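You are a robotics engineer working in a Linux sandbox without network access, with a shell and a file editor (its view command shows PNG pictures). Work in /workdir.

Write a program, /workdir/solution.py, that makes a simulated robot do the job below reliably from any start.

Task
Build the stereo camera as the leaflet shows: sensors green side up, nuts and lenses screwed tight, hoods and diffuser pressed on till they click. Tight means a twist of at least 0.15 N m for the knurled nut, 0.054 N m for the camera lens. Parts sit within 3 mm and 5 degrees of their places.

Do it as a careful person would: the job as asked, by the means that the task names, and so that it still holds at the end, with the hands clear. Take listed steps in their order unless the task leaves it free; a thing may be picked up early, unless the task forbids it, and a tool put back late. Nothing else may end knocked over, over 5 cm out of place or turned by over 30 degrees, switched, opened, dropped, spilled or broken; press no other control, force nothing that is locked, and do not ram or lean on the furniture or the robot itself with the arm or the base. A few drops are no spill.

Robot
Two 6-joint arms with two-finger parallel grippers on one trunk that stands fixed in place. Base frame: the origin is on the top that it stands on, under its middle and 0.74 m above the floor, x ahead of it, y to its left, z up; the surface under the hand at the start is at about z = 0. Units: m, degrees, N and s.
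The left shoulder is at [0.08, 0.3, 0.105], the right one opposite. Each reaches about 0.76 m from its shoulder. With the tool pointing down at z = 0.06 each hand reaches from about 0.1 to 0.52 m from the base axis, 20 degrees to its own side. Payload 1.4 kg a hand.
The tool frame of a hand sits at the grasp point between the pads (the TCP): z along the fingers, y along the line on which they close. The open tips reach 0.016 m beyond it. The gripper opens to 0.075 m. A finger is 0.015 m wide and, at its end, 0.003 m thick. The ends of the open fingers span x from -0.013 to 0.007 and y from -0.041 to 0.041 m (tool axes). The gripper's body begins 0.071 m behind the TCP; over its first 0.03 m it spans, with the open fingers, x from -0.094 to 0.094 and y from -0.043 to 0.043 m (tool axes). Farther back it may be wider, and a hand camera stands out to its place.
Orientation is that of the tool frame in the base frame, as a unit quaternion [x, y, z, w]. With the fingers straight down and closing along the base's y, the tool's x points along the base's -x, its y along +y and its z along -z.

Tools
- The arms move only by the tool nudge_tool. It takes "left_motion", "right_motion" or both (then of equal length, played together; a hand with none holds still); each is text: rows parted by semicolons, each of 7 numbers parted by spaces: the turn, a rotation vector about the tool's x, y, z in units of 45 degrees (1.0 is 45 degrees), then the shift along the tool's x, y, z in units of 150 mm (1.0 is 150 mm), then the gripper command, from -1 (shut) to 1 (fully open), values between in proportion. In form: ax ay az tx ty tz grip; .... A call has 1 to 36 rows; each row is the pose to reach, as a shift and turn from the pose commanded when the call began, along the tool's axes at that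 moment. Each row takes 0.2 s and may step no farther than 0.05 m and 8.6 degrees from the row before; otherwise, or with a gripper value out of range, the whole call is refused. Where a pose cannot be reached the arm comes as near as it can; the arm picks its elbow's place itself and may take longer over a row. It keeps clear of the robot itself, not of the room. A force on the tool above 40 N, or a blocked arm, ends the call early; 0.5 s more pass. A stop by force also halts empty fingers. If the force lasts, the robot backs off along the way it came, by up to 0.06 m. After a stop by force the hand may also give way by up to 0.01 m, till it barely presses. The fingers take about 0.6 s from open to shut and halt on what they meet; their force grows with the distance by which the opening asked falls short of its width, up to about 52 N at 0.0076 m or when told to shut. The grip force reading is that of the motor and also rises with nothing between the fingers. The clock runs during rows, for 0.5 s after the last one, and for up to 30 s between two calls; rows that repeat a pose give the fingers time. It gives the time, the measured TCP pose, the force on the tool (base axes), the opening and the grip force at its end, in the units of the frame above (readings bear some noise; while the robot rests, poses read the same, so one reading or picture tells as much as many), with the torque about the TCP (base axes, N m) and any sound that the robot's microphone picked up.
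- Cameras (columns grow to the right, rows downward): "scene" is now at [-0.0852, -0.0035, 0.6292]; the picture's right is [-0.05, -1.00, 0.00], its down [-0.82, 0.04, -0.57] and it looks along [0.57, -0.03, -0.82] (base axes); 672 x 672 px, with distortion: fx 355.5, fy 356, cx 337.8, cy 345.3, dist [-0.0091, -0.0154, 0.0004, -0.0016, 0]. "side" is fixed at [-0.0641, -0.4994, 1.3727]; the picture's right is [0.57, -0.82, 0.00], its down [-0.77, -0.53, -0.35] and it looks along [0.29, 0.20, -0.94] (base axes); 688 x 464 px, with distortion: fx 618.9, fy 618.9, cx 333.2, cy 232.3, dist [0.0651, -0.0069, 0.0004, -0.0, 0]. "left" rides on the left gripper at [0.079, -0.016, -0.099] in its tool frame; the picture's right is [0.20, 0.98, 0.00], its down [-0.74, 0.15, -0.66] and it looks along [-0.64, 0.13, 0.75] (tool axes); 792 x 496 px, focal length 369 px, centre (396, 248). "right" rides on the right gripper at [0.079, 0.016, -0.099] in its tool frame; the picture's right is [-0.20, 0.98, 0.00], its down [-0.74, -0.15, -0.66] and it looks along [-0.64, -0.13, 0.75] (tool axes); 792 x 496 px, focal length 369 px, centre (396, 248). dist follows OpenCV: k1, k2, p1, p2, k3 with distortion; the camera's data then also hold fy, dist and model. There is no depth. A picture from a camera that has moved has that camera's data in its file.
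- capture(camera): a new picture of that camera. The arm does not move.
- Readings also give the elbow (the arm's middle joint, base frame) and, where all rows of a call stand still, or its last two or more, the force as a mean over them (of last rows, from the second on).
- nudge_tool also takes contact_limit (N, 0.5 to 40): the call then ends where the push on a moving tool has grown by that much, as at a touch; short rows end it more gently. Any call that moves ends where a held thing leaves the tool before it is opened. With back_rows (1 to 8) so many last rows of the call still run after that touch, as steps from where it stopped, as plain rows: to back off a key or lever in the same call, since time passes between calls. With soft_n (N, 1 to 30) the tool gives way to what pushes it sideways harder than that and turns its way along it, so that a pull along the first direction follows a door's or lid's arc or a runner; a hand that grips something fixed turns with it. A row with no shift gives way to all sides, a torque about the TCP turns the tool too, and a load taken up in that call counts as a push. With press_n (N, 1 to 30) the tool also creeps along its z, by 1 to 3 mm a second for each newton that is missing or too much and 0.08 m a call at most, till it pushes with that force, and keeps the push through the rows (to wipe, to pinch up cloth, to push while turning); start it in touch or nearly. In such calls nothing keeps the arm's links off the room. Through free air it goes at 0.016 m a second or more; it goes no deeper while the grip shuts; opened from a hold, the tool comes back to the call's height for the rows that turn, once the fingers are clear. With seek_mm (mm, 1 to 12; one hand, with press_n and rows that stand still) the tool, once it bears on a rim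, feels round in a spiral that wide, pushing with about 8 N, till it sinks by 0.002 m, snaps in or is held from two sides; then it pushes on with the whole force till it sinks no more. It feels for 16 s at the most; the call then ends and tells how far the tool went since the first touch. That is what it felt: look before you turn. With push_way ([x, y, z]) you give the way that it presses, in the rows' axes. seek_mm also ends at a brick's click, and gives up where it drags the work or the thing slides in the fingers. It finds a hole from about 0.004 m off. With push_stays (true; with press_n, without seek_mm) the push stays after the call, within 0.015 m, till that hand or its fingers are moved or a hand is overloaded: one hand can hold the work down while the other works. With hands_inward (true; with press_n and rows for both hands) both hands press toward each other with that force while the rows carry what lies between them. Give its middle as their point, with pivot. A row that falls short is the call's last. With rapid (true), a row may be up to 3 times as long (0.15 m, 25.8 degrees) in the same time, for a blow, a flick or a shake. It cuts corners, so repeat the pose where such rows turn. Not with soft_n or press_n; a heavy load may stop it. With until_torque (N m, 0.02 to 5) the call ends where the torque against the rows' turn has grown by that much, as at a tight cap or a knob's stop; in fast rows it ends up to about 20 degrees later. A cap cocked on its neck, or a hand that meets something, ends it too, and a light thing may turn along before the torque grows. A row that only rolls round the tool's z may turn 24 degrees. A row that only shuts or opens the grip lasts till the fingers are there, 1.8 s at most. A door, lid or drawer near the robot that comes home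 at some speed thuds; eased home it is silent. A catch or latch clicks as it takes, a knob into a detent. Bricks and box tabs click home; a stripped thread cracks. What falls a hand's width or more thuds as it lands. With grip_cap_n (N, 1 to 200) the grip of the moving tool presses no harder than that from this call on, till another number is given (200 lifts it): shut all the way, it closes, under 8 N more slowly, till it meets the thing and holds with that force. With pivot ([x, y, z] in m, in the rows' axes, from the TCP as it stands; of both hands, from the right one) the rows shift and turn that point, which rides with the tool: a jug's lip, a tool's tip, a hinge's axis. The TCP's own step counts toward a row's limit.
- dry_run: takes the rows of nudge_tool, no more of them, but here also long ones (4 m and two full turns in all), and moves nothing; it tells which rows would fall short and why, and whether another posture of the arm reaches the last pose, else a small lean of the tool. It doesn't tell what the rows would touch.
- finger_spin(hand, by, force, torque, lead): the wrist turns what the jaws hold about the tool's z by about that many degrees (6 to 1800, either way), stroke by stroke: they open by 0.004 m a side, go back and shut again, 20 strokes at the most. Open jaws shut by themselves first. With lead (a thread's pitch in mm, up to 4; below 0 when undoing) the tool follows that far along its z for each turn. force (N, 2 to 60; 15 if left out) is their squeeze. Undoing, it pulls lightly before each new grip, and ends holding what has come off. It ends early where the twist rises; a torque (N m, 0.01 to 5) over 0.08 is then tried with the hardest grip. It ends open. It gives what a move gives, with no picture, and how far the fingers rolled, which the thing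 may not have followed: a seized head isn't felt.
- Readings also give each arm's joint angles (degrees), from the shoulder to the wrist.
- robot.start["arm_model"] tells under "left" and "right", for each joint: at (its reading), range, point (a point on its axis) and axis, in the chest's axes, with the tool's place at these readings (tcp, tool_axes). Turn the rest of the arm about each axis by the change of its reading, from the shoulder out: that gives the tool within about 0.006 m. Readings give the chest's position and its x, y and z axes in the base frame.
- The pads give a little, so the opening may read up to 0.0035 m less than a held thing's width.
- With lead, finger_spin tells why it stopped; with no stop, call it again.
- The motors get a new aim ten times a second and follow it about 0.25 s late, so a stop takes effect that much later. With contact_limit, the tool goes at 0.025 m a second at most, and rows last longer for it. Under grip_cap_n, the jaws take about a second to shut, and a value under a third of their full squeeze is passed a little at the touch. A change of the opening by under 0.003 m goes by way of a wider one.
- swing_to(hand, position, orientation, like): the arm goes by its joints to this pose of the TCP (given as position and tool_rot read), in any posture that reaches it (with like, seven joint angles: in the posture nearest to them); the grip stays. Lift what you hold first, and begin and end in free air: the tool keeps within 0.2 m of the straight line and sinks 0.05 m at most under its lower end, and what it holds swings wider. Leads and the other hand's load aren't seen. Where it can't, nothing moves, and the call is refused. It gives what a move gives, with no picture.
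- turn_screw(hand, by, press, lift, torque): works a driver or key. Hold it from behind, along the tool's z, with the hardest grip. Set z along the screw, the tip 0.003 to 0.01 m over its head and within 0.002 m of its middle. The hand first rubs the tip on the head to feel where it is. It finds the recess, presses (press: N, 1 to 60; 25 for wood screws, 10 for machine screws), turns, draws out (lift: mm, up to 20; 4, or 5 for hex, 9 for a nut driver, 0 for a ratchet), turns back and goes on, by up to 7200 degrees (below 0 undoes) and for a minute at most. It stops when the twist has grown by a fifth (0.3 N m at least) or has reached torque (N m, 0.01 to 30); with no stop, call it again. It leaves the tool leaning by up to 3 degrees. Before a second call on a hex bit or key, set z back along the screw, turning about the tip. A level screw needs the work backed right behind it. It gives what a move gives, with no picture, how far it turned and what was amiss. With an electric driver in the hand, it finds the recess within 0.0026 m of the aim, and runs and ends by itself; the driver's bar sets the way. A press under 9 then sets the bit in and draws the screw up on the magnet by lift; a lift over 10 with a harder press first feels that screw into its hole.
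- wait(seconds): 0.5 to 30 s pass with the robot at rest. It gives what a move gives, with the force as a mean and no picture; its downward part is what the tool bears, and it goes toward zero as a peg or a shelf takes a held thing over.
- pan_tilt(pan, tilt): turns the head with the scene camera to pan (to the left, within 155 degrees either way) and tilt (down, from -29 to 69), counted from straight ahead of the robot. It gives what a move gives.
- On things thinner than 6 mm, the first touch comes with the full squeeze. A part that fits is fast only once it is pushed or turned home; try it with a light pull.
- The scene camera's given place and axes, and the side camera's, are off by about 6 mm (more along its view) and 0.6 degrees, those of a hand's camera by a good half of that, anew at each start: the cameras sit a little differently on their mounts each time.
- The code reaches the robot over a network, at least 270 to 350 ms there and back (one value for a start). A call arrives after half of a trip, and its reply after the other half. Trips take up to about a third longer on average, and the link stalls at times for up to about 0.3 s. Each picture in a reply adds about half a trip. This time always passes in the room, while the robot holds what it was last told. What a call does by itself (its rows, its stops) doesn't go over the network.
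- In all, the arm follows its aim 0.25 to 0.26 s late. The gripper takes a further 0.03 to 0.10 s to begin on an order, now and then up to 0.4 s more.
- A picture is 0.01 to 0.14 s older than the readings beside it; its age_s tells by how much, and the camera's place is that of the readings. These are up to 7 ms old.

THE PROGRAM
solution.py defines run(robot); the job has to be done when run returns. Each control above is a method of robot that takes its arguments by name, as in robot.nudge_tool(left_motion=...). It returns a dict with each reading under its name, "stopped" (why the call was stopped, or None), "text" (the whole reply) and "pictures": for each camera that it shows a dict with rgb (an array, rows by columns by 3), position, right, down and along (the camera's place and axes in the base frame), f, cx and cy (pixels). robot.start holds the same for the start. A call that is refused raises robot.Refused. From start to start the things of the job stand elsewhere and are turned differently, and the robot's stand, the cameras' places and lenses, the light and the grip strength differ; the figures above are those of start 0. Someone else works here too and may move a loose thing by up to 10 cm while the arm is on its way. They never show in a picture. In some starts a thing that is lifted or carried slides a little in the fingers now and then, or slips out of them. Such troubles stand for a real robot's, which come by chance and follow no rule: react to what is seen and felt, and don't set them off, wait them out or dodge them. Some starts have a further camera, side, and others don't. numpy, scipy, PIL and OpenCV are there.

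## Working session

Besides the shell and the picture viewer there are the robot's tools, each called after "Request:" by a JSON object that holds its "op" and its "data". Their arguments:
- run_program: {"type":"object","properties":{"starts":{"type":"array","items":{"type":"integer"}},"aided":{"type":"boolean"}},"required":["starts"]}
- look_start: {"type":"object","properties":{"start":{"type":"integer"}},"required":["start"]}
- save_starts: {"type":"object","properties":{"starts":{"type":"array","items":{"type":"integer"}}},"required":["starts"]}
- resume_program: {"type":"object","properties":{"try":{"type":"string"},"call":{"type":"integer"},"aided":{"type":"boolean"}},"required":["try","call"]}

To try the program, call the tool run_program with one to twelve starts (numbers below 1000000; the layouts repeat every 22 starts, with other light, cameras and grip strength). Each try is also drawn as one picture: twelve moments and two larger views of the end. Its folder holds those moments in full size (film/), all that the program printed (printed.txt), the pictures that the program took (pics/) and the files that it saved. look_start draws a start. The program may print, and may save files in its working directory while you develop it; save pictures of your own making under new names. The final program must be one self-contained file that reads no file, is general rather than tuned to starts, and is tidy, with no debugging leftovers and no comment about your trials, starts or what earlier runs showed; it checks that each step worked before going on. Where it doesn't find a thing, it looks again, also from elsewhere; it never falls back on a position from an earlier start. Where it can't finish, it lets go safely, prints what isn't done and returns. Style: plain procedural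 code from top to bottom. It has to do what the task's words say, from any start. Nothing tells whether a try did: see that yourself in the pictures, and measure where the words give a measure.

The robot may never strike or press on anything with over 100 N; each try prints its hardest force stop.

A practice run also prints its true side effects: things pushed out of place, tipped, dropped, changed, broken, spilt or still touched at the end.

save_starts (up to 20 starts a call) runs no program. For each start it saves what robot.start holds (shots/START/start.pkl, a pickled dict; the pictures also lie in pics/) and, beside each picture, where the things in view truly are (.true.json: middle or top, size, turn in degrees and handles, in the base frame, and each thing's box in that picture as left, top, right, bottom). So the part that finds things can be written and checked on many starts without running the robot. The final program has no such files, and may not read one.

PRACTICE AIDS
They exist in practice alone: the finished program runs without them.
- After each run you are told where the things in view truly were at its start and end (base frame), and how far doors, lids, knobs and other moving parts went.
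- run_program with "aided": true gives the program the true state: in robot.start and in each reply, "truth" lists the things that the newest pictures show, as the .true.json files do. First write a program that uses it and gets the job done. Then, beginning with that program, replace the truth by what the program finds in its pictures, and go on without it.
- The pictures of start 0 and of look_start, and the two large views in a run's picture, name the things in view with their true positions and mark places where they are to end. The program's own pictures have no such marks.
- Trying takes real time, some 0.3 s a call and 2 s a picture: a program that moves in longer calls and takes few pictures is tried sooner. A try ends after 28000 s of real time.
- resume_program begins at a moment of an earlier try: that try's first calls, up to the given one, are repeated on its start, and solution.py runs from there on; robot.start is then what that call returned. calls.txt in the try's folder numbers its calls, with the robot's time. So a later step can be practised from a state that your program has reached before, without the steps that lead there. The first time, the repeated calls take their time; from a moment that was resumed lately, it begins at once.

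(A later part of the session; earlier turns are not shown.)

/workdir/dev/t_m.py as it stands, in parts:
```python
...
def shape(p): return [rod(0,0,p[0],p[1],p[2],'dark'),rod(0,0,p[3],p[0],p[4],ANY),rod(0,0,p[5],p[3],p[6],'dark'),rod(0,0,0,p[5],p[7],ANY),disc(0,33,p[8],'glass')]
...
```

Request:
{"op": "run_program", "data": {"starts": [324,325,326,327,328,329,330,331,332,333,334,335], "aided": false}}

```text
start 324: the program ran to its end; ended at 1802 s after 1013 calls; force stops 0; side effects: none; picture: runs/065_start324/film.png
truly, at the start (base frame, m): camera back plate middle [0.312, 0.277, 0.027], turned -93.0 degrees; sensor board middle [0.233, 0.669, 0.004], turned 170.0 degrees; light filter middle [0.293, 0.577, 0.016], turned -122.0 degrees; lens holder middle [0.397, 0.28, 0.012], turned 165.0 degrees; brass spacer middle [0.17, 0.493, 0.015], turned 73.0 degrees; sensor board middle [0.429, 0.429, 0.004], turned 157.0 degrees; light filter middle [0.254, 0.515, 0.016], turned -122.0 degrees; lens holder middle [0.401, 0.601, 0.012], turned 67.0 degrees; brass spacer middle [0.556, 0.594, 0.015], turned -98.0 degrees; blue projector middle [0.373, 0.503, 0.023], turned -143.0 degrees; orange front plate middle [0.193, 0.23, 0.019], turned -97.0 degrees; knurled nut middle [0.094, 0.111, 0.008], turned 35.0 degrees; camera lens middle [0.306, 0.097, 0.017], turned -171.0 degrees; lens hood middle [0.149, 0.022, 0.018], turned 164.0 degrees; knurled nut middle [0.337, -0.126, 0.008], turned 94.0 degrees; camera lens middle [0.421, 0.072, 0.017], turned 83.0 degrees
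truly, at the end (base frame, m): camera back plate middle [0.311, 0.276, 0.027], turned -94.0 degrees; sensor board middle [0.307, 0.216, 0.012], turned 86.0 degrees; lens holder middle [0.307, 0.217, 0.032], turned 85.0 degrees; brass spacer middle [0.304, 0.168, 0.022], turned -6.0 degrees; sensor board middle [0.315, 0.336, 0.012], turned -94.0 degrees; lens holder middle [0.315, 0.336, 0.032], turned -94.0 degrees; brass spacer middle [0.318, 0.384, 0.022], turned -117.0 degrees; blue projector middle [0.311, 0.276, 0.031], turned 176.0 degrees; orange front plate middle [0.311, 0.276, 0.041], turned -94.0 degrees; knurled nut middle [0.304, 0.168, 0.049], turned 63.0 degrees; camera lens middle [0.307, 0.217, 0.054], turned 152.0 degrees; lens hood middle [0.307, 0.216, 0.06], turned -171.0 degrees; knurled nut middle [0.318, 0.384, 0.049], turned 134.0 degrees; camera lens middle [0.315, 0.336, 0.054], turned -115.0 degrees; lens hood middle [0.315, 0.336, 0.06], turned -158.0 degrees; white diffuser middle [0.311, 0.276, 0.055], turned -113.0 degrees
Setback with the light filter: the part left the fingers
Setback with the lens holder: the lens holder is not clear from close by
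The camera is built.

start 325: the program ran to its end; ended at 1967 s after 1119 calls; force stops 0; side effects: none; picture: runs/065_start325/film.png
truly, at the start (base frame, m): camera back plate middle [0.355, -0.085, 0.027], turned -46.0 degrees; sensor board middle [0.38, 0.176, 0.004], turned -153.0 degrees; light filter middle [0.181, 0.082, 0.016], turned -40.0 degrees; lens holder middle [0.38, 0.295, 0.012], turned -125.0 degrees; brass spacer middle [0.187, 0.22, 0.015], turned 112.0 degrees; sensor board middle [0.125, 0.239, 0.004], turned 80.0 degrees; light filter middle [0.238, 0.035, 0.016], turned -40.0 degrees; lens holder middle [0.175, -0.201, 0.012], turned 112.0 degrees; brass spacer middle [0.131, -0.031, 0.015], turned -4.0 degrees; blue projector middle [0.467, -0.242, 0.023], turned 134.0 degrees; orange front plate middle [0.268, -0.121, 0.019], turned -39.0 degrees; knurled nut middle [0.408, 0.024, 0.008], turned 86.0 degrees; camera lens middle [0.511, -0.015, 0.017], turned -159.0 degrees; lens hood middle [0.308, -0.411, 0.018], turned 20.0 degrees; knurled nut middle [0.255, -0.22, 0.008], turned 84.0 degrees; camera lens middle [0.436, -0.04, 0.017], turned 180.0 degrees
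truly, at the end (base frame, m): camera back plate middle [0.351, -0.089, 0.027], turned -49.0 degrees; sensor board middle [0.311, -0.044, 0.012], turned 131.0 degrees; light filter middle [0.39, -0.135, 0.018], turned 131.0 degrees; lens holder middle [0.39, -0.134, 0.032], turned 131.0 degrees; brass spacer middle [0.422, -0.171, 0.022], turned -10.0 degrees; sensor board middle [0.39, -0.135, 0.012], turned -49.0 degrees; light filter middle [0.311, -0.044, 0.018], turned 131.0 degrees; lens holder middle [0.312, -0.044, 0.032], turned 129.0 degrees; brass spacer middle [0.28, -0.007, 0.022], turned 96.0 degrees; blue projector middle [0.351, -0.089, 0.031], turned -139.0 degrees; orange front plate middle [0.35, -0.089, 0.041], turned -50.0 degrees; knurled nut middle [0.421, -0.171, 0.049], turned 12.0 degrees; camera lens middle [0.39, -0.134, 0.054], turned -148.0 degrees; lens hood middle [0.389, -0.135, 0.06], turned 91.0 degrees; knurled nut middle [0.28, -0.008, 0.049], turned -156.0 degrees; camera lens middle [0.312, -0.044, 0.054], turned -126.0 degrees
Setback with the sensor board: the sensor board stuck on its way in
Setback with the sensor board: no free way was found
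The camera is built.

start 326: the program ran to its end; ended at 1583 s after 904 calls; force stops 0; side effects: none; picture: runs/065_start326/film.png
truly, at the start (base frame, m): camera back plate middle [0.335, 0.114, 0.027], turned -90.0 degrees; sensor board middle [0.51, 0.379, 0.004], turned -65.0 degrees; light filter middle [0.431, 0.418, 0.016], turned -118.0 degrees; lens holder middle [0.438, 0.522, 0.012], turned 93.0 degrees; brass spacer middle [0.105, 0.12, 0.015], turned 105.0 degrees; sensor board middle [0.433, 0.095, 0.004], turned -73.0 degrees; light filter middle [0.396, 0.353, 0.016], turned -118.0 degrees; lens holder middle [0.279, 0.271, 0.012], turned 8.0 degrees; brass spacer middle [0.145, -0.003, 0.015], turned -102.0 degrees; blue projector middle [0.41, 0.246, 0.023], turned -33.0 degrees; orange front plate middle [0.253, 0.111, 0.019], turned -92.0 degrees; knurled nut middle [0.27, -0.167, 0.008], turned -113.0 degrees; camera lens middle [0.463, 0.004, 0.017], turned 5.0 degrees; lens hood middle [0.466, -0.24, 0.018], turned 44.0 degrees; knurled nut middle [0.117, -0.066, 0.008], turned -125.0 degrees; camera lens middle [0.283, -0.23, 0.017], turned 15.0 degrees
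truly, at the end (base frame, m): camera back plate middle [0.332, 0.112, 0.027], turned -92.0 degrees; sensor board middle [0.33, 0.052, 0.012], turned -92.0 degrees; light filter middle [0.334, 0.172, 0.018], turned 88.0 degrees; lens holder middle [0.331, 0.052, 0.032], turned 89.0 degrees; brass spacer middle [0.336, 0.22, 0.023], turned 105.0 degrees; sensor board middle [0.334, 0.172, 0.012], turned -92.0 degrees; light filter middle [0.331, 0.052, 0.018], turned 88.0 degrees; brass spacer middle [0.329, 0.004, 0.023], turned 121.0 degrees; blue projector middle [0.332, 0.112, 0.031], turned -2.0 degrees; orange front plate middle [0.332, 0.111, 0.042], turned -92.0 degrees; knurled nut middle [0.329, 0.004, 0.05], turned 101.0 degrees; camera lens middle [0.334, 0.172, 0.054], turned 18.0 degrees; lens hood middle [0.33, 0.051, 0.06], turned 101.0 degrees; knurled nut middle [0.335, 0.22, 0.05], turned 10.0 degrees; camera lens middle [0.331, 0.052, 0.054], turned 119.0 degrees; lens hood middle [0.333, 0.171, 0.06], turned 42.0 degrees
The camera is built.

start 327: the program ran to its end; ended at 1793 s after 1027 calls; force stops 0; side effects: none; picture: runs/065_start327/film.png
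truly, at the start (base frame, m): camera back plate middle [0.389, -0.137, 0.027], turned -50.0 degrees; sensor board middle [0.183, -0.249, 0.004], turned 155.0 degrees; light filter middle [0.234, 0.22, 0.016], turned -73.0 degrees; lens holder middle [0.156, -0.017, 0.012], turned -66.0 degrees; brass spacer middle [0.206, -0.044, 0.015], turned -92.0 degrees; sensor board middle [0.083, -0.166, 0.004], turned -162.0 degrees; light filter middle [0.256, 0.149, 0.016], turned -73.0 degrees; lens holder middle [0.32, 0.072, 0.012], turned 130.0 degrees; brass spacer middle [0.477, 0.012, 0.015], turned 153.0 degrees; blue projector middle [0.395, 0.036, 0.023], turned 25.0 degrees; orange front plate middle [0.301, -0.166, 0.019], turned -45.0 degrees; knurled nut middle [0.147, -0.104, 0.008], turned 91.0 degrees; camera lens middle [0.505, -0.099, 0.017], turned 23.0 degrees; lens hood middle [0.341, -0.302, 0.018], turned -139.0 degrees; knurled nut middle [0.58, -0.09, 0.008], turned -60.0 degrees; camera lens middle [0.557, -0.399, 0.017], turned 40.0 degrees
truly, at the end (base frame, m): camera back plate middle [0.391, -0.135, 0.027], turned -51.0 degrees; sensor board middle [0.354, -0.089, 0.012], turned 129.0 degrees; light filter middle [0.429, -0.182, 0.018], turned 129.0 degrees; lens holder middle [0.354, -0.088, 0.032], turned -53.0 degrees; brass spacer middle [0.324, -0.051, 0.022], turned -14.0 degrees; sensor board middle [0.429, -0.182, 0.012], turned -52.0 degrees; light filter middle [0.354, -0.089, 0.018], turned 127.0 degrees; lens holder middle [0.429, -0.183, 0.032], turned 128.0 degrees; brass spacer middle [0.459, -0.22, 0.022], turned 121.0 degrees; blue projector middle [0.392, -0.135, 0.031], turned 39.0 degrees; orange front plate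 middle [0.392, -0.136, 0.041], turned -52.0 degrees; knurled nut middle [0.324, -0.051, 0.049], turned 153.0 degrees; camera lens middle [0.354, -0.088, 0.054], turned 61.0 degrees; lens hood middle [0.354, -0.089, 0.06], turned 125.0 degrees; knurled nut middle [0.459, -0.22, 0.049], turned -53.0 degrees; camera lens middle [0.429, -0.183, 0.054], turned 92.0 degrees
The camera is built.

start 328: the program ran to its end; ended at 1929 s after 1107 calls; force stops 0; side effects: none; picture: runs/065_start328/film.png
truly, at the start (base frame, m): camera back plate middle [0.332, -0.224, 0.027], turned -84.0 degrees; sensor board middle [0.289, 0.191, 0.004], turned 20.0 degrees; light filter middle [0.31, 0.035, 0.016], turned -89.0 degrees; lens holder middle [0.513, -0.211, 0.012], turned -110.0 degrees; brass spacer middle [0.455, -0.129, 0.015], turned 180.0 degrees; sensor board middle [0.485, 0.136, 0.004], turned 6.0 degrees; light filter middle [0.311, -0.039, 0.016], turned -89.0 degrees; lens holder middle [0.318, 0.103, 0.012], turned -86.0 degrees; brass spacer middle [0.44, -0.171, 0.015], turned 81.0 degrees; blue projector middle [0.234, 0.025, 0.023], turned -89.0 degrees; orange front plate middle [0.23, -0.22, 0.019], turned -92.0 degrees; knurled nut middle [0.586, 0.053, 0.008], turned 118.0 degrees; camera lens middle [0.426, -0.247, 0.017], turned 91.0 degrees; lens hood middle [0.221, -0.518, 0.018], turned -167.0 degrees; knurled nut middle [0.466, -0.068, 0.008], turned 54.0 degrees; camera lens middle [0.111, -0.545, 0.017], turned -110.0 degrees
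truly, at the end (base frame, m): camera back plate middle [0.332, -0.228, 0.027], turned -86.0 degrees; sensor board middle [0.336, -0.288, 0.012], turned 93.0 degrees; light filter middle [0.328, -0.168, 0.018], turned -86.0 degrees; lens holder middle [0.336, -0.288, 0.032], turned 93.0 degrees; brass spacer middle [0.339, -0.336, 0.022], turned 91.0 degrees; sensor board middle [0.328, -0.168, 0.012], turned -85.0 degrees; light filter middle [0.336, -0.288, 0.018], turned 93.0 degrees; lens holder middle [0.328, -0.168, 0.032], turned -87.0 degrees; brass spacer middle [0.325, -0.12, 0.022], turned 144.0 degrees; blue projector middle [0.332, -0.228, 0.031], turned -86.0 degrees; orange front plate middle [0.331, -0.228, 0.041], turned -86.0 degrees; knurled nut middle [0.339, -0.336, 0.049], turned 19.0 degrees; camera lens middle [0.328, -0.168, 0.054], turned 46.0 degrees; lens hood middle [0.335, -0.288, 0.06], turned -137.0 degrees; knurled nut middle [0.324, -0.12, 0.049], turned -46.0 degrees; camera lens middle [0.336, -0.288, 0.054], turned 18.0 degrees
Setback with the sensor board: the sensor board stuck on its way in
Setback with the spacer: the part left the fingers
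The camera is built.

start 329: the program ran to its end; ended at 1654 s after 969 calls; force stops 0; side effects: none; picture: runs/065_start329/film.png
truly, at the start (base frame, m): camera back plate middle [0.346, 0.257, 0.027], turned -93.0 degrees; sensor board middle [0.607, 0.499, 0.004], turned 151.0 degrees; light filter middle [0.431, 0.545, 0.016], turned -103.0 degrees; lens holder middle [0.147, 0.543, 0.012], turned -145.0 degrees; brass spacer middle [0.482, 0.324, 0.015], turned 99.0 degrees; sensor board middle [0.258, 0.427, 0.004], turned -21.0 degrees; light filter middle [0.415, 0.473, 0.016], turned -103.0 degrees; lens holder middle [0.227, 0.538, 0.012], turned 109.0 degrees; brass spacer middle [0.276, 0.507, 0.015], turned 39.0 degrees; blue projector middle [0.243, 0.053, 0.023], turned 96.0 degrees; orange front plate middle [0.245, 0.231, 0.019], turned -90.0 degrees; knurled nut middle [0.452, 0.367, 0.008], turned 10.0 degrees; camera lens middle [0.218, -0.173, 0.017], turned -133.0 degrees; lens hood middle [0.467, -0.004, 0.018], turned -50.0 degrees; knurled nut middle [0.454, 0.257, 0.008], turned 59.0 degrees; camera lens middle [0.131, -0.072, 0.017], turned -168.0 degrees
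truly, at the end (base frame, m): camera back plate middle [0.344, 0.255, 0.027], turned -94.0 degrees; sensor board middle [0.348, 0.315, 0.012], turned -95.0 degrees; light filter middle [0.348, 0.316, 0.018], turned -95.0 degrees; lens holder middle [0.339, 0.196, 0.032], turned 84.0 degrees; brass spacer middle [0.352, 0.363, 0.022], turned 167.0 degrees; sensor board middle [0.339, 0.195, 0.012], turned -95.0 degrees; light filter middle [0.339, 0.195, 0.018], turned 85.0 degrees; lens holder middle [0.348, 0.315, 0.032], turned 84.0 degrees; brass spacer middle [0.336, 0.147, 0.022], turned 18.0 degrees; blue projector middle [0.344, 0.255, 0.031], turned 86.0 degrees; orange front plate middle [0.343, 0.255, 0.041], turned -94.0 degrees; knurled nut middle [0.352, 0.363, 0.049], turned -62.0 degrees; camera lens middle [0.348, 0.315, 0.054], turned -31.0 degrees; lens hood middle [0.348, 0.315, 0.06], turned -59.0 degrees; knurled nut middle [0.336, 0.148, 0.049], turned 90.0 degrees; camera lens middle [0.339, 0.196, 0.054], turned -143.0 degrees
Setback with the sensor board: the sensor board is not clear from close by
The camera is built.

start 330: the program ran to its end; ended at 1778 s after 1010 calls; force stops 0; side effects: none; picture: runs/065_start330/film.png
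truly, at the start (base frame, m): camera back plate middle [0.351, -0.063, 0.027], turned 132.0 degrees; sensor board middle [0.193, -0.148, 0.004], turned 102.0 degrees; light filter middle [0.185, 0.187, 0.016], turned -26.0 degrees; lens holder middle [0.066, 0.143, 0.012], turned -147.0 degrees; brass spacer middle [0.138, -0.166, 0.015], turned 133.0 degrees; sensor board middle [0.331, 0.174, 0.004], turned 141.0 degrees; light filter middle [0.251, 0.155, 0.016], turned -26.0 degrees; lens holder middle [0.201, -0.031, 0.012], turned 110.0 degrees; brass spacer middle [0.433, -0.031, 0.015], turned -70.0 degrees; blue projector middle [0.417, 0.07, 0.023], turned 68.0 degrees; orange front plate middle [0.316, -0.155, 0.019], turned -50.0 degrees; knurled nut middle [0.565, -0.079, 0.008], turned -174.0 degrees; camera lens middle [0.591, -0.467, 0.017], turned -57.0 degrees; lens hood middle [0.489, -0.33, 0.018], turned -67.0 degrees; knurled nut middle [0.381, -0.327, 0.008], turned 139.0 degrees; camera lens middle [0.534, -0.18, 0.017], turned 114.0 degrees
truly, at the end (base frame, m): camera back plate middle [0.348, -0.066, 0.027], turned 130.0 degrees; sensor board middle [0.387, -0.112, 0.012], turned -49.0 degrees; light filter middle [0.388, -0.111, 0.018], turned -49.0 degrees; lens holder middle [0.387, -0.111, 0.032], turned -51.0 degrees; brass spacer middle [0.419, -0.148, 0.022], turned 54.0 degrees; sensor board middle [0.309, -0.021, 0.012], turned 130.0 degrees; light filter middle [0.309, -0.02, 0.018], turned -50.0 degrees; lens holder middle [0.309, -0.02, 0.032], turned 131.0 degrees; brass spacer middle [0.278, 0.016, 0.022], turned 46.0 degrees; blue projector middle [0.348, -0.066, 0.031], turned -140.0 degrees; orange front plate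 middle [0.347, -0.066, 0.041], turned -50.0 degrees; knurled nut middle [0.419, -0.148, 0.049], turned -168.0 degrees; camera lens middle [0.387, -0.111, 0.054], turned 13.0 degrees; lens hood middle [0.309, -0.02, 0.06], turned -142.0 degrees; knurled nut middle [0.278, 0.016, 0.049], turned -74.0 degrees; camera lens middle [0.309, -0.02, 0.054], turned 144.0 degrees
Setback with the sensor board: the part left the fingers
The camera is built.

start 331: the program ran to its end; ended at 1675 s after 925 calls; force stops 0; side effects: none; picture: runs/065_start331/film.png
truly, at the start (base frame, m): camera back plate middle [0.35, 0.262, 0.027], turned -90.0 degrees; sensor board middle [0.232, 0.488, 0.004], turned 44.0 degrees; light filter middle [0.398, 0.539, 0.016], turned -102.0 degrees; lens holder middle [0.303, 0.45, 0.012], turned -177.0 degrees; brass spacer middle [0.497, 0.556, 0.015], turned -123.0 degrees; sensor board middle [0.151, 0.337, 0.004], turned 92.0 degrees; light filter middle [0.383, 0.467, 0.016], turned -102.0 degrees; lens holder middle [0.467, 0.461, 0.012], turned -49.0 degrees; brass spacer middle [0.169, 0.399, 0.015], turned -3.0 degrees; blue projector middle [0.409, 0.011, 0.023], turned -19.0 degrees; orange front plate middle [0.264, 0.219, 0.019], turned -84.0 degrees; knurled nut middle [0.161, 0.153, 0.008], turned -71.0 degrees; camera lens middle [0.484, 0.214, 0.017], turned -41.0 degrees; lens hood middle [0.179, 0.245, 0.018], turned -99.0 degrees; knurled nut middle [0.433, 0.171, 0.008], turned -86.0 degrees; camera lens middle [0.408, 0.107, 0.017], turned -87.0 degrees
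truly, at the end (base frame, m): camera back plate middle [0.351, 0.264, 0.027], turned -90.0 degrees; sensor board middle [0.351, 0.324, 0.012], turned 89.0 degrees; light filter middle [0.35, 0.203, 0.018], turned 90.0 degrees; lens holder middle [0.351, 0.324, 0.032], turned -92.0 degrees; brass spacer middle [0.35, 0.155, 0.022], turned -153.0 degrees; sensor board middle [0.35, 0.203, 0.012], turned -90.0 degrees; light filter middle [0.351, 0.324, 0.018], turned -91.0 degrees; lens holder middle [0.35, 0.204, 0.032], turned -92.0 degrees; brass spacer middle [0.351, 0.371, 0.022], turned 12.0 degrees; blue projector middle [0.351, 0.264, 0.031], turned 0.0 degrees; orange front plate middle [0.35, 0.264, 0.041], turned -90.0 degrees; knurled nut middle [0.351, 0.372, 0.049], turned -18.0 degrees; camera lens middle [0.35, 0.204, 0.054], turned 37.0 degrees; lens hood middle [0.351, 0.324, 0.06], turned -159.0 degrees; knurled nut middle [0.35, 0.156, 0.049], turned -129.0 degrees; camera lens middle [0.351, 0.324, 0.054], turned -134.0 degrees
The camera is built.

start 332: the program ran to its end; ended at 1549 s after 899 calls; force stops 0; side effects: none; picture: runs/065_start332/film.png
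truly, at the start (base frame, m): camera back plate middle [0.341, 0.253, 0.027], turned -87.0 degrees; sensor board middle [0.224, 0.527, 0.004], turned -100.0 degrees; light filter middle [0.308, 0.522, 0.016], turned -99.0 degrees; lens holder middle [0.427, 0.505, 0.012], turned 123.0 degrees; brass spacer middle [0.465, 0.163, 0.015], turned -110.0 degrees; sensor board middle [0.331, 0.634, 0.004], turned -117.0 degrees; light filter middle [0.296, 0.449, 0.016], turned -99.0 degrees; lens holder middle [0.112, 0.424, 0.012], turned -132.0 degrees; brass spacer middle [0.483, 0.593, 0.015], turned -68.0 degrees; blue projector middle [0.479, 0.426, 0.023], turned -87.0 degrees; orange front plate middle [0.239, 0.215, 0.019], turned -91.0 degrees; knurled nut middle [0.587, 0.041, 0.008], turned -78.0 degrees; camera lens middle [0.415, 0.018, 0.017], turned 124.0 degrees; lens hood middle [0.386, -0.166, 0.018], turned -80.0 degrees; knurled nut middle [0.486, 0.219, 0.008], turned 101.0 degrees; camera lens middle [0.285, 0.023, 0.017], turned 5.0 degrees
truly, at the end (base frame, m): camera back plate middle [0.338, 0.252, 0.027], turned -88.0 degrees; sensor board middle [0.34, 0.192, 0.012], turned 91.0 degrees; light filter middle [0.336, 0.312, 0.018], turned 91.0 degrees; lens holder middle [0.337, 0.311, 0.032], turned 91.0 degrees; brass spacer middle [0.334, 0.36, 0.023], turned -125.0 degrees; sensor board middle [0.336, 0.312, 0.012], turned -88.0 degrees; light filter middle [0.341, 0.192, 0.018], turned 91.0 degrees; lens holder middle [0.341, 0.192, 0.032], turned -89.0 degrees; brass spacer middle [0.342, 0.144, 0.022], turned -81.0 degrees; blue projector middle [0.338, 0.252, 0.031], turned -178.0 degrees; orange front plate middle [0.338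, 0.251, 0.042], turned -88.0 degrees; knurled nut middle [0.342, 0.144, 0.049], turned -99.0 degrees; camera lens middle [0.337, 0.311, 0.054], turned 81.0 degrees; lens hood middle [0.34, 0.191, 0.06], turned -16.0 degrees; knurled nut middle [0.335, 0.36, 0.05], turned -96.0 degrees; camera lens middle [0.341, 0.192, 0.054], turned -37.0 degrees
The camera is built.

start 333: the program ran to its end; ended at 2067 s after 1087 calls; force stops 0; side effects: none; picture: runs/065_start333/film.png
truly, at the start (base frame, m): camera back plate middle [0.334, 0.262, 0.027], turned -90.0 degrees; sensor board middle [0.22, 0.494, 0.004], turned 36.0 degrees; light filter middle [0.36, 0.535, 0.016], turned -98.0 degrees; lens holder middle [0.156, 0.528, 0.012], turned -32.0 degrees; brass spacer middle [0.38, 0.607, 0.015], turned -54.0 degrees; sensor board middle [0.436, 0.476, 0.004], turned -170.0 degrees; light filter middle [0.35, 0.461, 0.016], turned -98.0 degrees; lens holder middle [0.412, 0.226, 0.012], turned 135.0 degrees; brass spacer middle [0.562, 0.542, 0.015], turned 144.0 degrees; blue projector middle [0.514, 0.489, 0.023], turned 43.0 degrees; orange front plate middle [0.236, 0.212, 0.019], turned -95.0 degrees; knurled nut middle [0.448, 0.366, 0.008], turned -120.0 degrees; camera lens middle [0.449, 0.134, 0.017], turned -165.0 degrees; lens hood middle [0.243, 0.023, 0.018], turned 173.0 degrees; knurled nut middle [0.326, 0.083, 0.008], turned 156.0 degrees; camera lens middle [0.46, -0.123, 0.017], turned -152.0 degrees
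truly, at the end (base frame, m): camera back plate middle [0.334, 0.262, 0.027], turned -90.0 degrees; sensor board middle [0.334, 0.322, 0.012], turned 90.0 degrees; light filter middle [0.334, 0.322, 0.018], turned -90.0 degrees; lens holder middle [0.334, 0.202, 0.032], turned -90.0 degrees; brass spacer middle [0.334, 0.37, 0.023], turned -8.0 degrees; sensor board middle [0.334, 0.202, 0.012], turned 90.0 degrees; light filter middle [0.334, 0.202, 0.018], turned 90.0 degrees; lens holder middle [0.334, 0.322, 0.032], turned -90.0 degrees; brass spacer middle [0.334, 0.154, 0.023], turned 67.0 degrees; blue projector middle [0.334, 0.262, 0.031], turned 0.0 degrees; orange front plate middle [0.469, 0.144, 0.009], turned -34.0 degrees; knurled nut middle [0.448, 0.366, 0.008], turned -120.0 degrees; camera lens middle [0.408, 0.122, 0.014], turned -23.0 degrees; lens hood middle [0.243, 0.023, 0.018], turned 173.0 degrees; knurled nut middle [0.326, 0.083, 0.008], turned 156.0 degrees; camera lens middle [0.46, -0.123, 0.017], turned -152.0 degrees
Setback with the front plate: the front plate stuck on its way in
Setback with the front plate: the part left the fingers
Setback with the front plate: no front plate was where it seemed to be
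Setback with the front plate: the fingers did not shut on the front plate as they should
Setback with the front plate: no front plate was found
Setback with the front plate: no front plate was found
Setback with the front plate: no front plate was found
Setback with the front plate: no front plate was found
Setback with the front plate: no front plate was found
Setback with the front plate: no front plate was found
Not done: front plate, nut, nut, lens, lens, hood, hood, diffuser

start 334: the program ran to its end; ended at 1760 s after 1033 calls; force stops 0; side effects: none; picture: runs/065_start334/film.png
truly, at the start (base frame, m): camera back plate middle [0.38, -0.124, 0.027], turned -40.0 degrees; sensor board middle [0.336, 0.138, 0.004], turned -6.0 degrees; light filter middle [0.173, 0.188, 0.016], turned -63.0 degrees; lens holder middle [0.099, 0.02, 0.012], turned -157.0 degrees; brass spacer middle [0.124, 0.068, 0.015], turned 86.0 degrees; sensor board middle [0.115, -0.049, 0.004], turned 63.0 degrees; light filter middle [0.207, 0.122, 0.016], turned -63.0 degrees; lens holder middle [0.385, 0.083, 0.012], turned -83.0 degrees; brass spacer middle [0.237, -0.293, 0.015], turned 44.0 degrees; blue projector middle [0.475, -0.048, 0.023], turned -64.0 degrees; orange front plate middle [0.301, -0.166, 0.019], turned -45.0 degrees; knurled nut middle [0.261, 0.032, 0.008], turned 170.0 degrees; camera lens middle [0.614, -0.223, 0.017], turned -68.0 degrees; lens hood middle [0.313, -0.404, 0.018], turned -110.0 degrees; knurled nut middle [0.546, -0.366, 0.008], turned -98.0 degrees; camera lens middle [0.5, -0.339, 0.017], turned 123.0 degrees
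truly, at the end (base frame, m): camera back plate middle [0.376, -0.127, 0.027], turned -42.0 degrees; sensor board middle [0.42, -0.167, 0.012], turned -42.0 degrees; light filter middle [0.42, -0.167, 0.018], turned 137.0 degrees; lens holder middle [0.332, -0.087, 0.032], turned -44.0 degrees; brass spacer middle [0.296, -0.055, 0.022], turned 26.0 degrees; sensor board middle [0.331, -0.087, 0.012], turned -42.0 degrees; light filter middle [0.331, -0.087, 0.018], turned 138.0 degrees; lens holder middle [0.421, -0.168, 0.032], turned -43.0 degrees; brass spacer middle [0.456, -0.199, 0.022], turned 4.0 degrees; blue projector middle [0.376, -0.128, 0.031], turned -42.0 degrees; orange front plate middle [0.375, -0.127, 0.041], turned -42.0 degrees; knurled nut middle [0.296, -0.055, 0.049], turned -157.0 degrees; camera lens middle [0.421, -0.168, 0.054], turned -35.0 degrees; lens hood middle [0.331, -0.087, 0.06], turned -62.0 degrees; knurled nut middle [0.456, -0.199, 0.049], turned -149.0 degrees; camera lens middle [0.332, -0.087, 0.054], turned 95.0 degrees
The camera is built.

start 335: the program ran to its end; ended at 1705 s after 991 calls; force stops 0; side effects: none; picture: runs/065_start335/film.png
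truly, at the start (base frame, m): camera back plate middle [0.357, -0.112, 0.027], turned -48.0 degrees; sensor board middle [0.204, 0.253, 0.004], turned -147.0 degrees; light filter middle [0.269, 0.198, 0.016], turned -69.0 degrees; lens holder middle [0.07, -0.15, 0.012], turned 77.0 degrees; brass spacer middle [0.405, 0.088, 0.015], turned 33.0 degrees; sensor board middle [0.185, -0.04, 0.004], turned -178.0 degrees; light filter middle [0.295, 0.129, 0.016], turned -69.0 degrees; lens holder middle [0.241, -0.252, 0.012], turned 105.0 degrees; brass spacer middle [0.299, 0.051, 0.015], turned 106.0 degrees; blue projector middle [0.485, 0.011, 0.023], turned -89.0 degrees; orange front plate middle [0.301, -0.166, 0.019], turned -45.0 degrees; knurled nut middle [0.524, -0.104, 0.008], turned 173.0 degrees; camera lens middle [0.317, -0.354, 0.017], turned -7.0 degrees; lens hood middle [0.527, -0.397, 0.018], turned -131.0 degrees; knurled nut middle [0.42, 0.043, 0.008], turned -28.0 degrees; camera lens middle [0.748, -0.308, 0.017], turned 169.0 degrees
truly, at the end (base frame, m): camera back plate middle [0.355, -0.11, 0.027], turned -50.0 degrees; sensor board middle [0.394, -0.157, 0.012], turned -50.0 degrees; light filter middle [0.394, -0.157, 0.018], turned 130.0 degrees; lens holder middle [0.394, -0.156, 0.032], turned 129.0 degrees; brass spacer middle [0.424, -0.193, 0.022], turned -11.0 degrees; sensor board middle [0.316, -0.064, 0.012], turned 130.0 degrees; light filter middle [0.316, -0.064, 0.018], turned -50.0 degrees; lens holder middle [0.316, -0.064, 0.032], turned 129.0 degrees; brass spacer middle [0.286, -0.028, 0.022], turned 14.0 degrees; blue projector middle [0.355, -0.11, 0.031], turned -140.0 degrees; orange front plate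 middle [0.355, -0.11, 0.041], turned -50.0 degrees; knurled nut middle [0.425, -0.193, 0.049], turned -180.0 degrees; camera lens middle [0.316, -0.064, 0.054], turned 77.0 degrees; lens hood middle [0.393, -0.156, 0.06], turned -91.0 degrees; knurled nut middle [0.286, -0.028, 0.049], turned -74.0 degrees; camera lens middle [0.394, -0.156, 0.054], turned -166.0 degrees
The camera is built.
```

```bash
cd /workdir; cmp solution.py dev/solution_065.py && echo same; ls runs/065_start324 runs/065_start324/film; ls runs/065_start324/pics | tail -8; cat dev/mp.py
```

```text
same
runs/065_start324:
calls.txt
film
film.png
pics
printed.txt
solution.py

runs/065_start324/film:
00_0s.png
01_47s.png
02_95s.png
03_176s.png
04_342s.png
05_493s.png
06_581s.png
07_800s.png
08_1103s.png
09_1431s.png
10_1590s.png
11_1802s.png
984_left.json
984_left.png
990_left.json
990_left.png
997_left.json
997_left.png
999_left.json
999_left.png
"""montage of a run's pictures: mp.py run out cols x0 y0 x1 y1 scale names..."""
import sys,glob,cv2,numpy as np
run,out,cols=sys.argv[1],sys.argv[2],int(sys.argv[3]); x0,y0,x1,y1=map(int,sys.argv[4:8]); sc=float(sys.argv[8]); ims=[]
for n in sys.argv[9:]:
    f=glob.glob(f'runs/{run}/pics/{int(n):03d}_*.png')[0]; im=cv2.imread(f)
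    im=im[y0:y1,x0:x1] if 'scene' not in f else cv2.resize(im,(x1-x0,y1-y0))
    im=cv2.resize(im,None,fx=sc,fy=sc,interpolation=cv2.INTER_CUBIC if sc>1 else cv2.INTER_AREA)
    cv2.putText(im,f.split('/')[-1][:-4],(4,16),0,.55,(0,255,255),2); ims.append(im)
while len(ims)%cols: ims.append(ims[0]*0)
cv2.imwrite(f'view/{out}.png',np.vstack([np.hstack(ims[k:k+cols]) for k in range(0,len(ims),cols)]))
```

View /workdir/runs/065_start324/film.png

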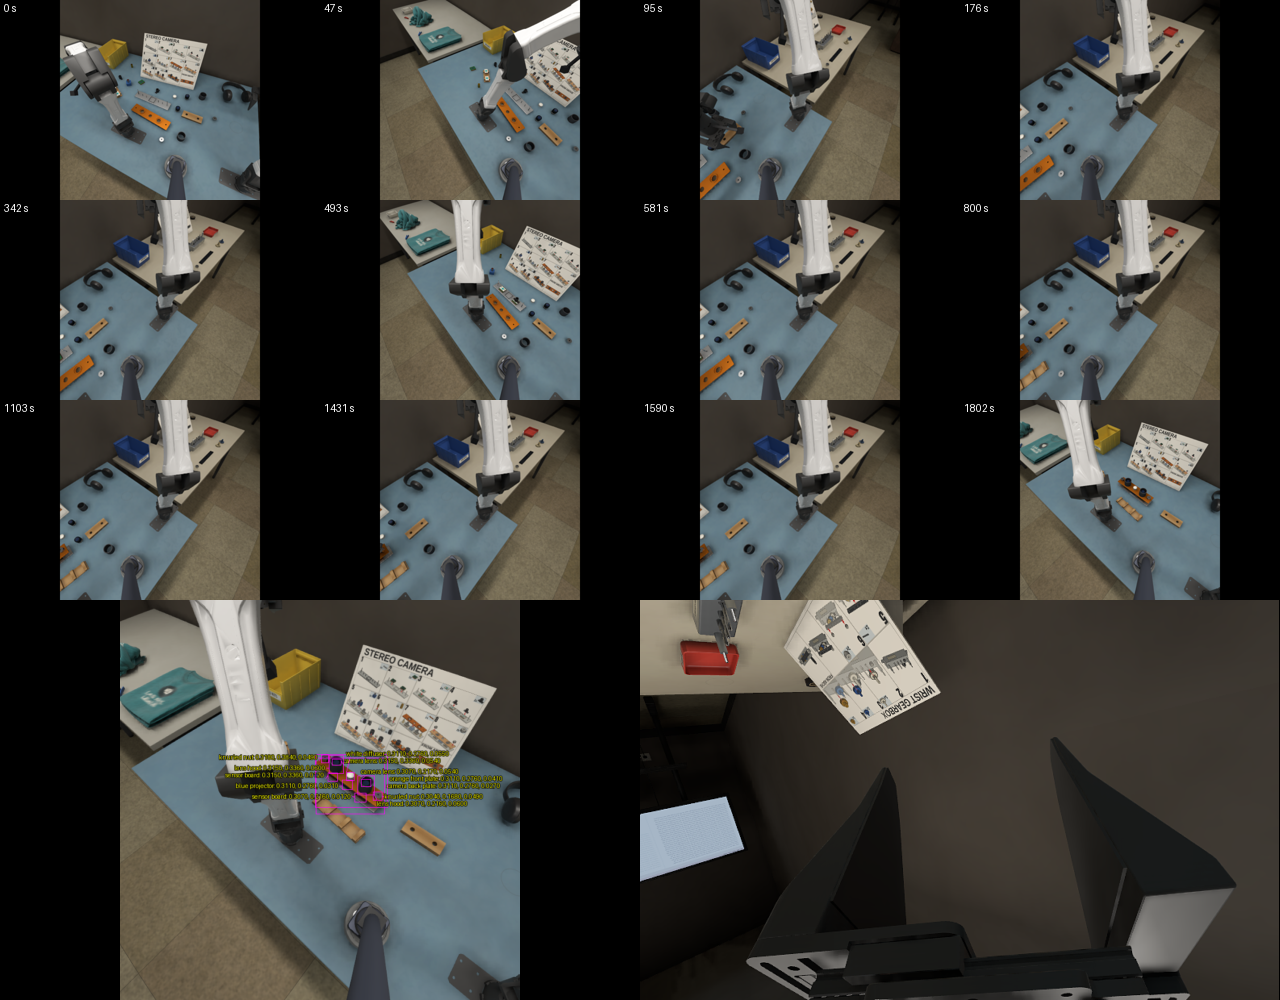

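View /workdir/runs/065_start333/film.png

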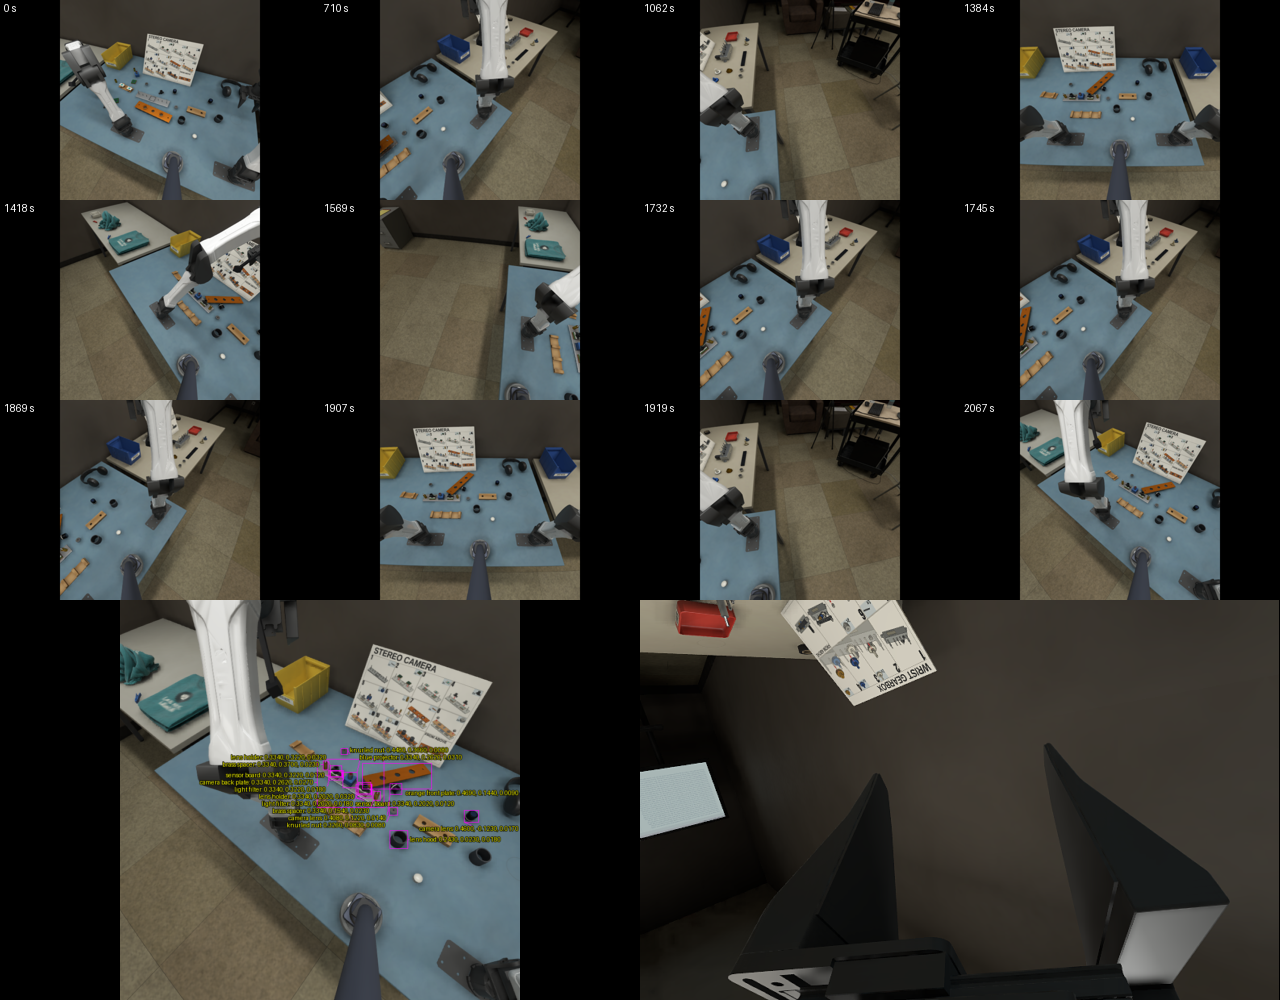

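```bash
cd /workdir; python - <<'E'
import glob,cv2,numpy as np,os
ims=[]
for s in range(324,336):
    fs=sorted(glob.glob(f'runs/065_start{s}/pics/*.png'),key=lambda f:int(os.path.basename(f).split('_')[0]))
    fs=[f for f in fs if 'scene' not in f and 'side' not in f]
    im=cv2.resize(cv2.imread(fs[-1]),(528,330),interpolation=cv2.INTER_AREA)
    cv2.putText(im,f'{s} {os.path.basename(fs[-1])}',(4,16),0,.55,(0,255,255),2); ims.append(im)
cv2.imwrite('view/end065.png',np.vstack([np.hstack(ims[k:k+3]) for k in range(0,12,3)]))
ims=[]
for s in range(324,336):
    f=sorted(glob.glob(f'runs/065_start{s}/film/11_*.png'))[0]
    im=cv2.imread(f); h,w=im.shape[:2]
    im=cv2.resize(im[int(.15*h):int(.8*h),int(.12*w):int(.92*w)],(480,390),interpolation=cv2.INTER_AREA)
    cv2.putText(im,f'{s}',(4,16),0,.55,(0,255,255),2); ims.append(im)
cv2.imwrite('view/end065s.png',np.vstack([np.hstack(ims[k:k+4]) for k in range(0,12,4)]))
E
grep -n -i "left the tool\|thud\|crack" runs/065_start3*/calls.txt | head -20; head -c 600 runs/065_start333/calls.txt; ls runs/065_start333/pics | grep png | sort -n | awk -F_ '$1>440 && $1<700' | tr '\n' ' '
```

```text
1 1.5 s pan_tilt
2 1.9 s capture
3 4.0 s pan_tilt
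4 4.4 s capture
5 7.1 s pan_tilt
6 7.5 s capture
7 10.6 s nudge_tool
8 12.7 s nudge_tool
9 13.8 s swing_to
10 14.2 s dry_run
11 17.0 s nudge_tool
12 18.1 s swing_to
13 18.5 s dry_run
14 21.4 s nudge_tool
15 23.3 s pan_tilt
16 23.7 s capture
17 25.8 s pan_tilt
18 26.2 s capture
19 28.9 s pan_tilt
20 29.2 s capture
21 39.8 s dry_run
22 44.4 s nudge_tool
23 47.0 s pan_tilt
24 47.3 s capture
25 50.4 s dry_run
26 54.6 s nudge_tool
27 55.1 s dry_run
28 59.5 s nudge_tool
29 62.1 s pan_tilt
30 62.4 s capture
31 64.6 s dry_run
32 68.8 s nudge_tool
33 69442_left.png 490_left.png 493_left.png 496_left.png 499_left.png 504_scene.png 506_scene.png 508_scene.png 513_left.png 523_left.png 529_left.png 539_left.png 543_left.png 546_left.png 549_left.png 552_left.png 557_scene.png 559_scene.png 561_scene.png 563_scene.png 565_scene.png 569_left.png 574_left.png 582_scene.png 584_scene.png 586_scene.png 590_left.png 594_left.png 603_left.png 609_scene.png 611_scene.png 613_scene.png 617_left.png 622_left.png 626_left.png 630_left.png 634_left.png 639_scene.png 641_scene.png 643_scene.png 645_scene.png 647_scene.png 651_scene.png 658_scene.png 663_left.png 666_left.png 669_left.png 672_left.png 677_right.png 680_right.png 684_right.png 687_right.png 692_left.png 695_left.png 698_left.png 
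```

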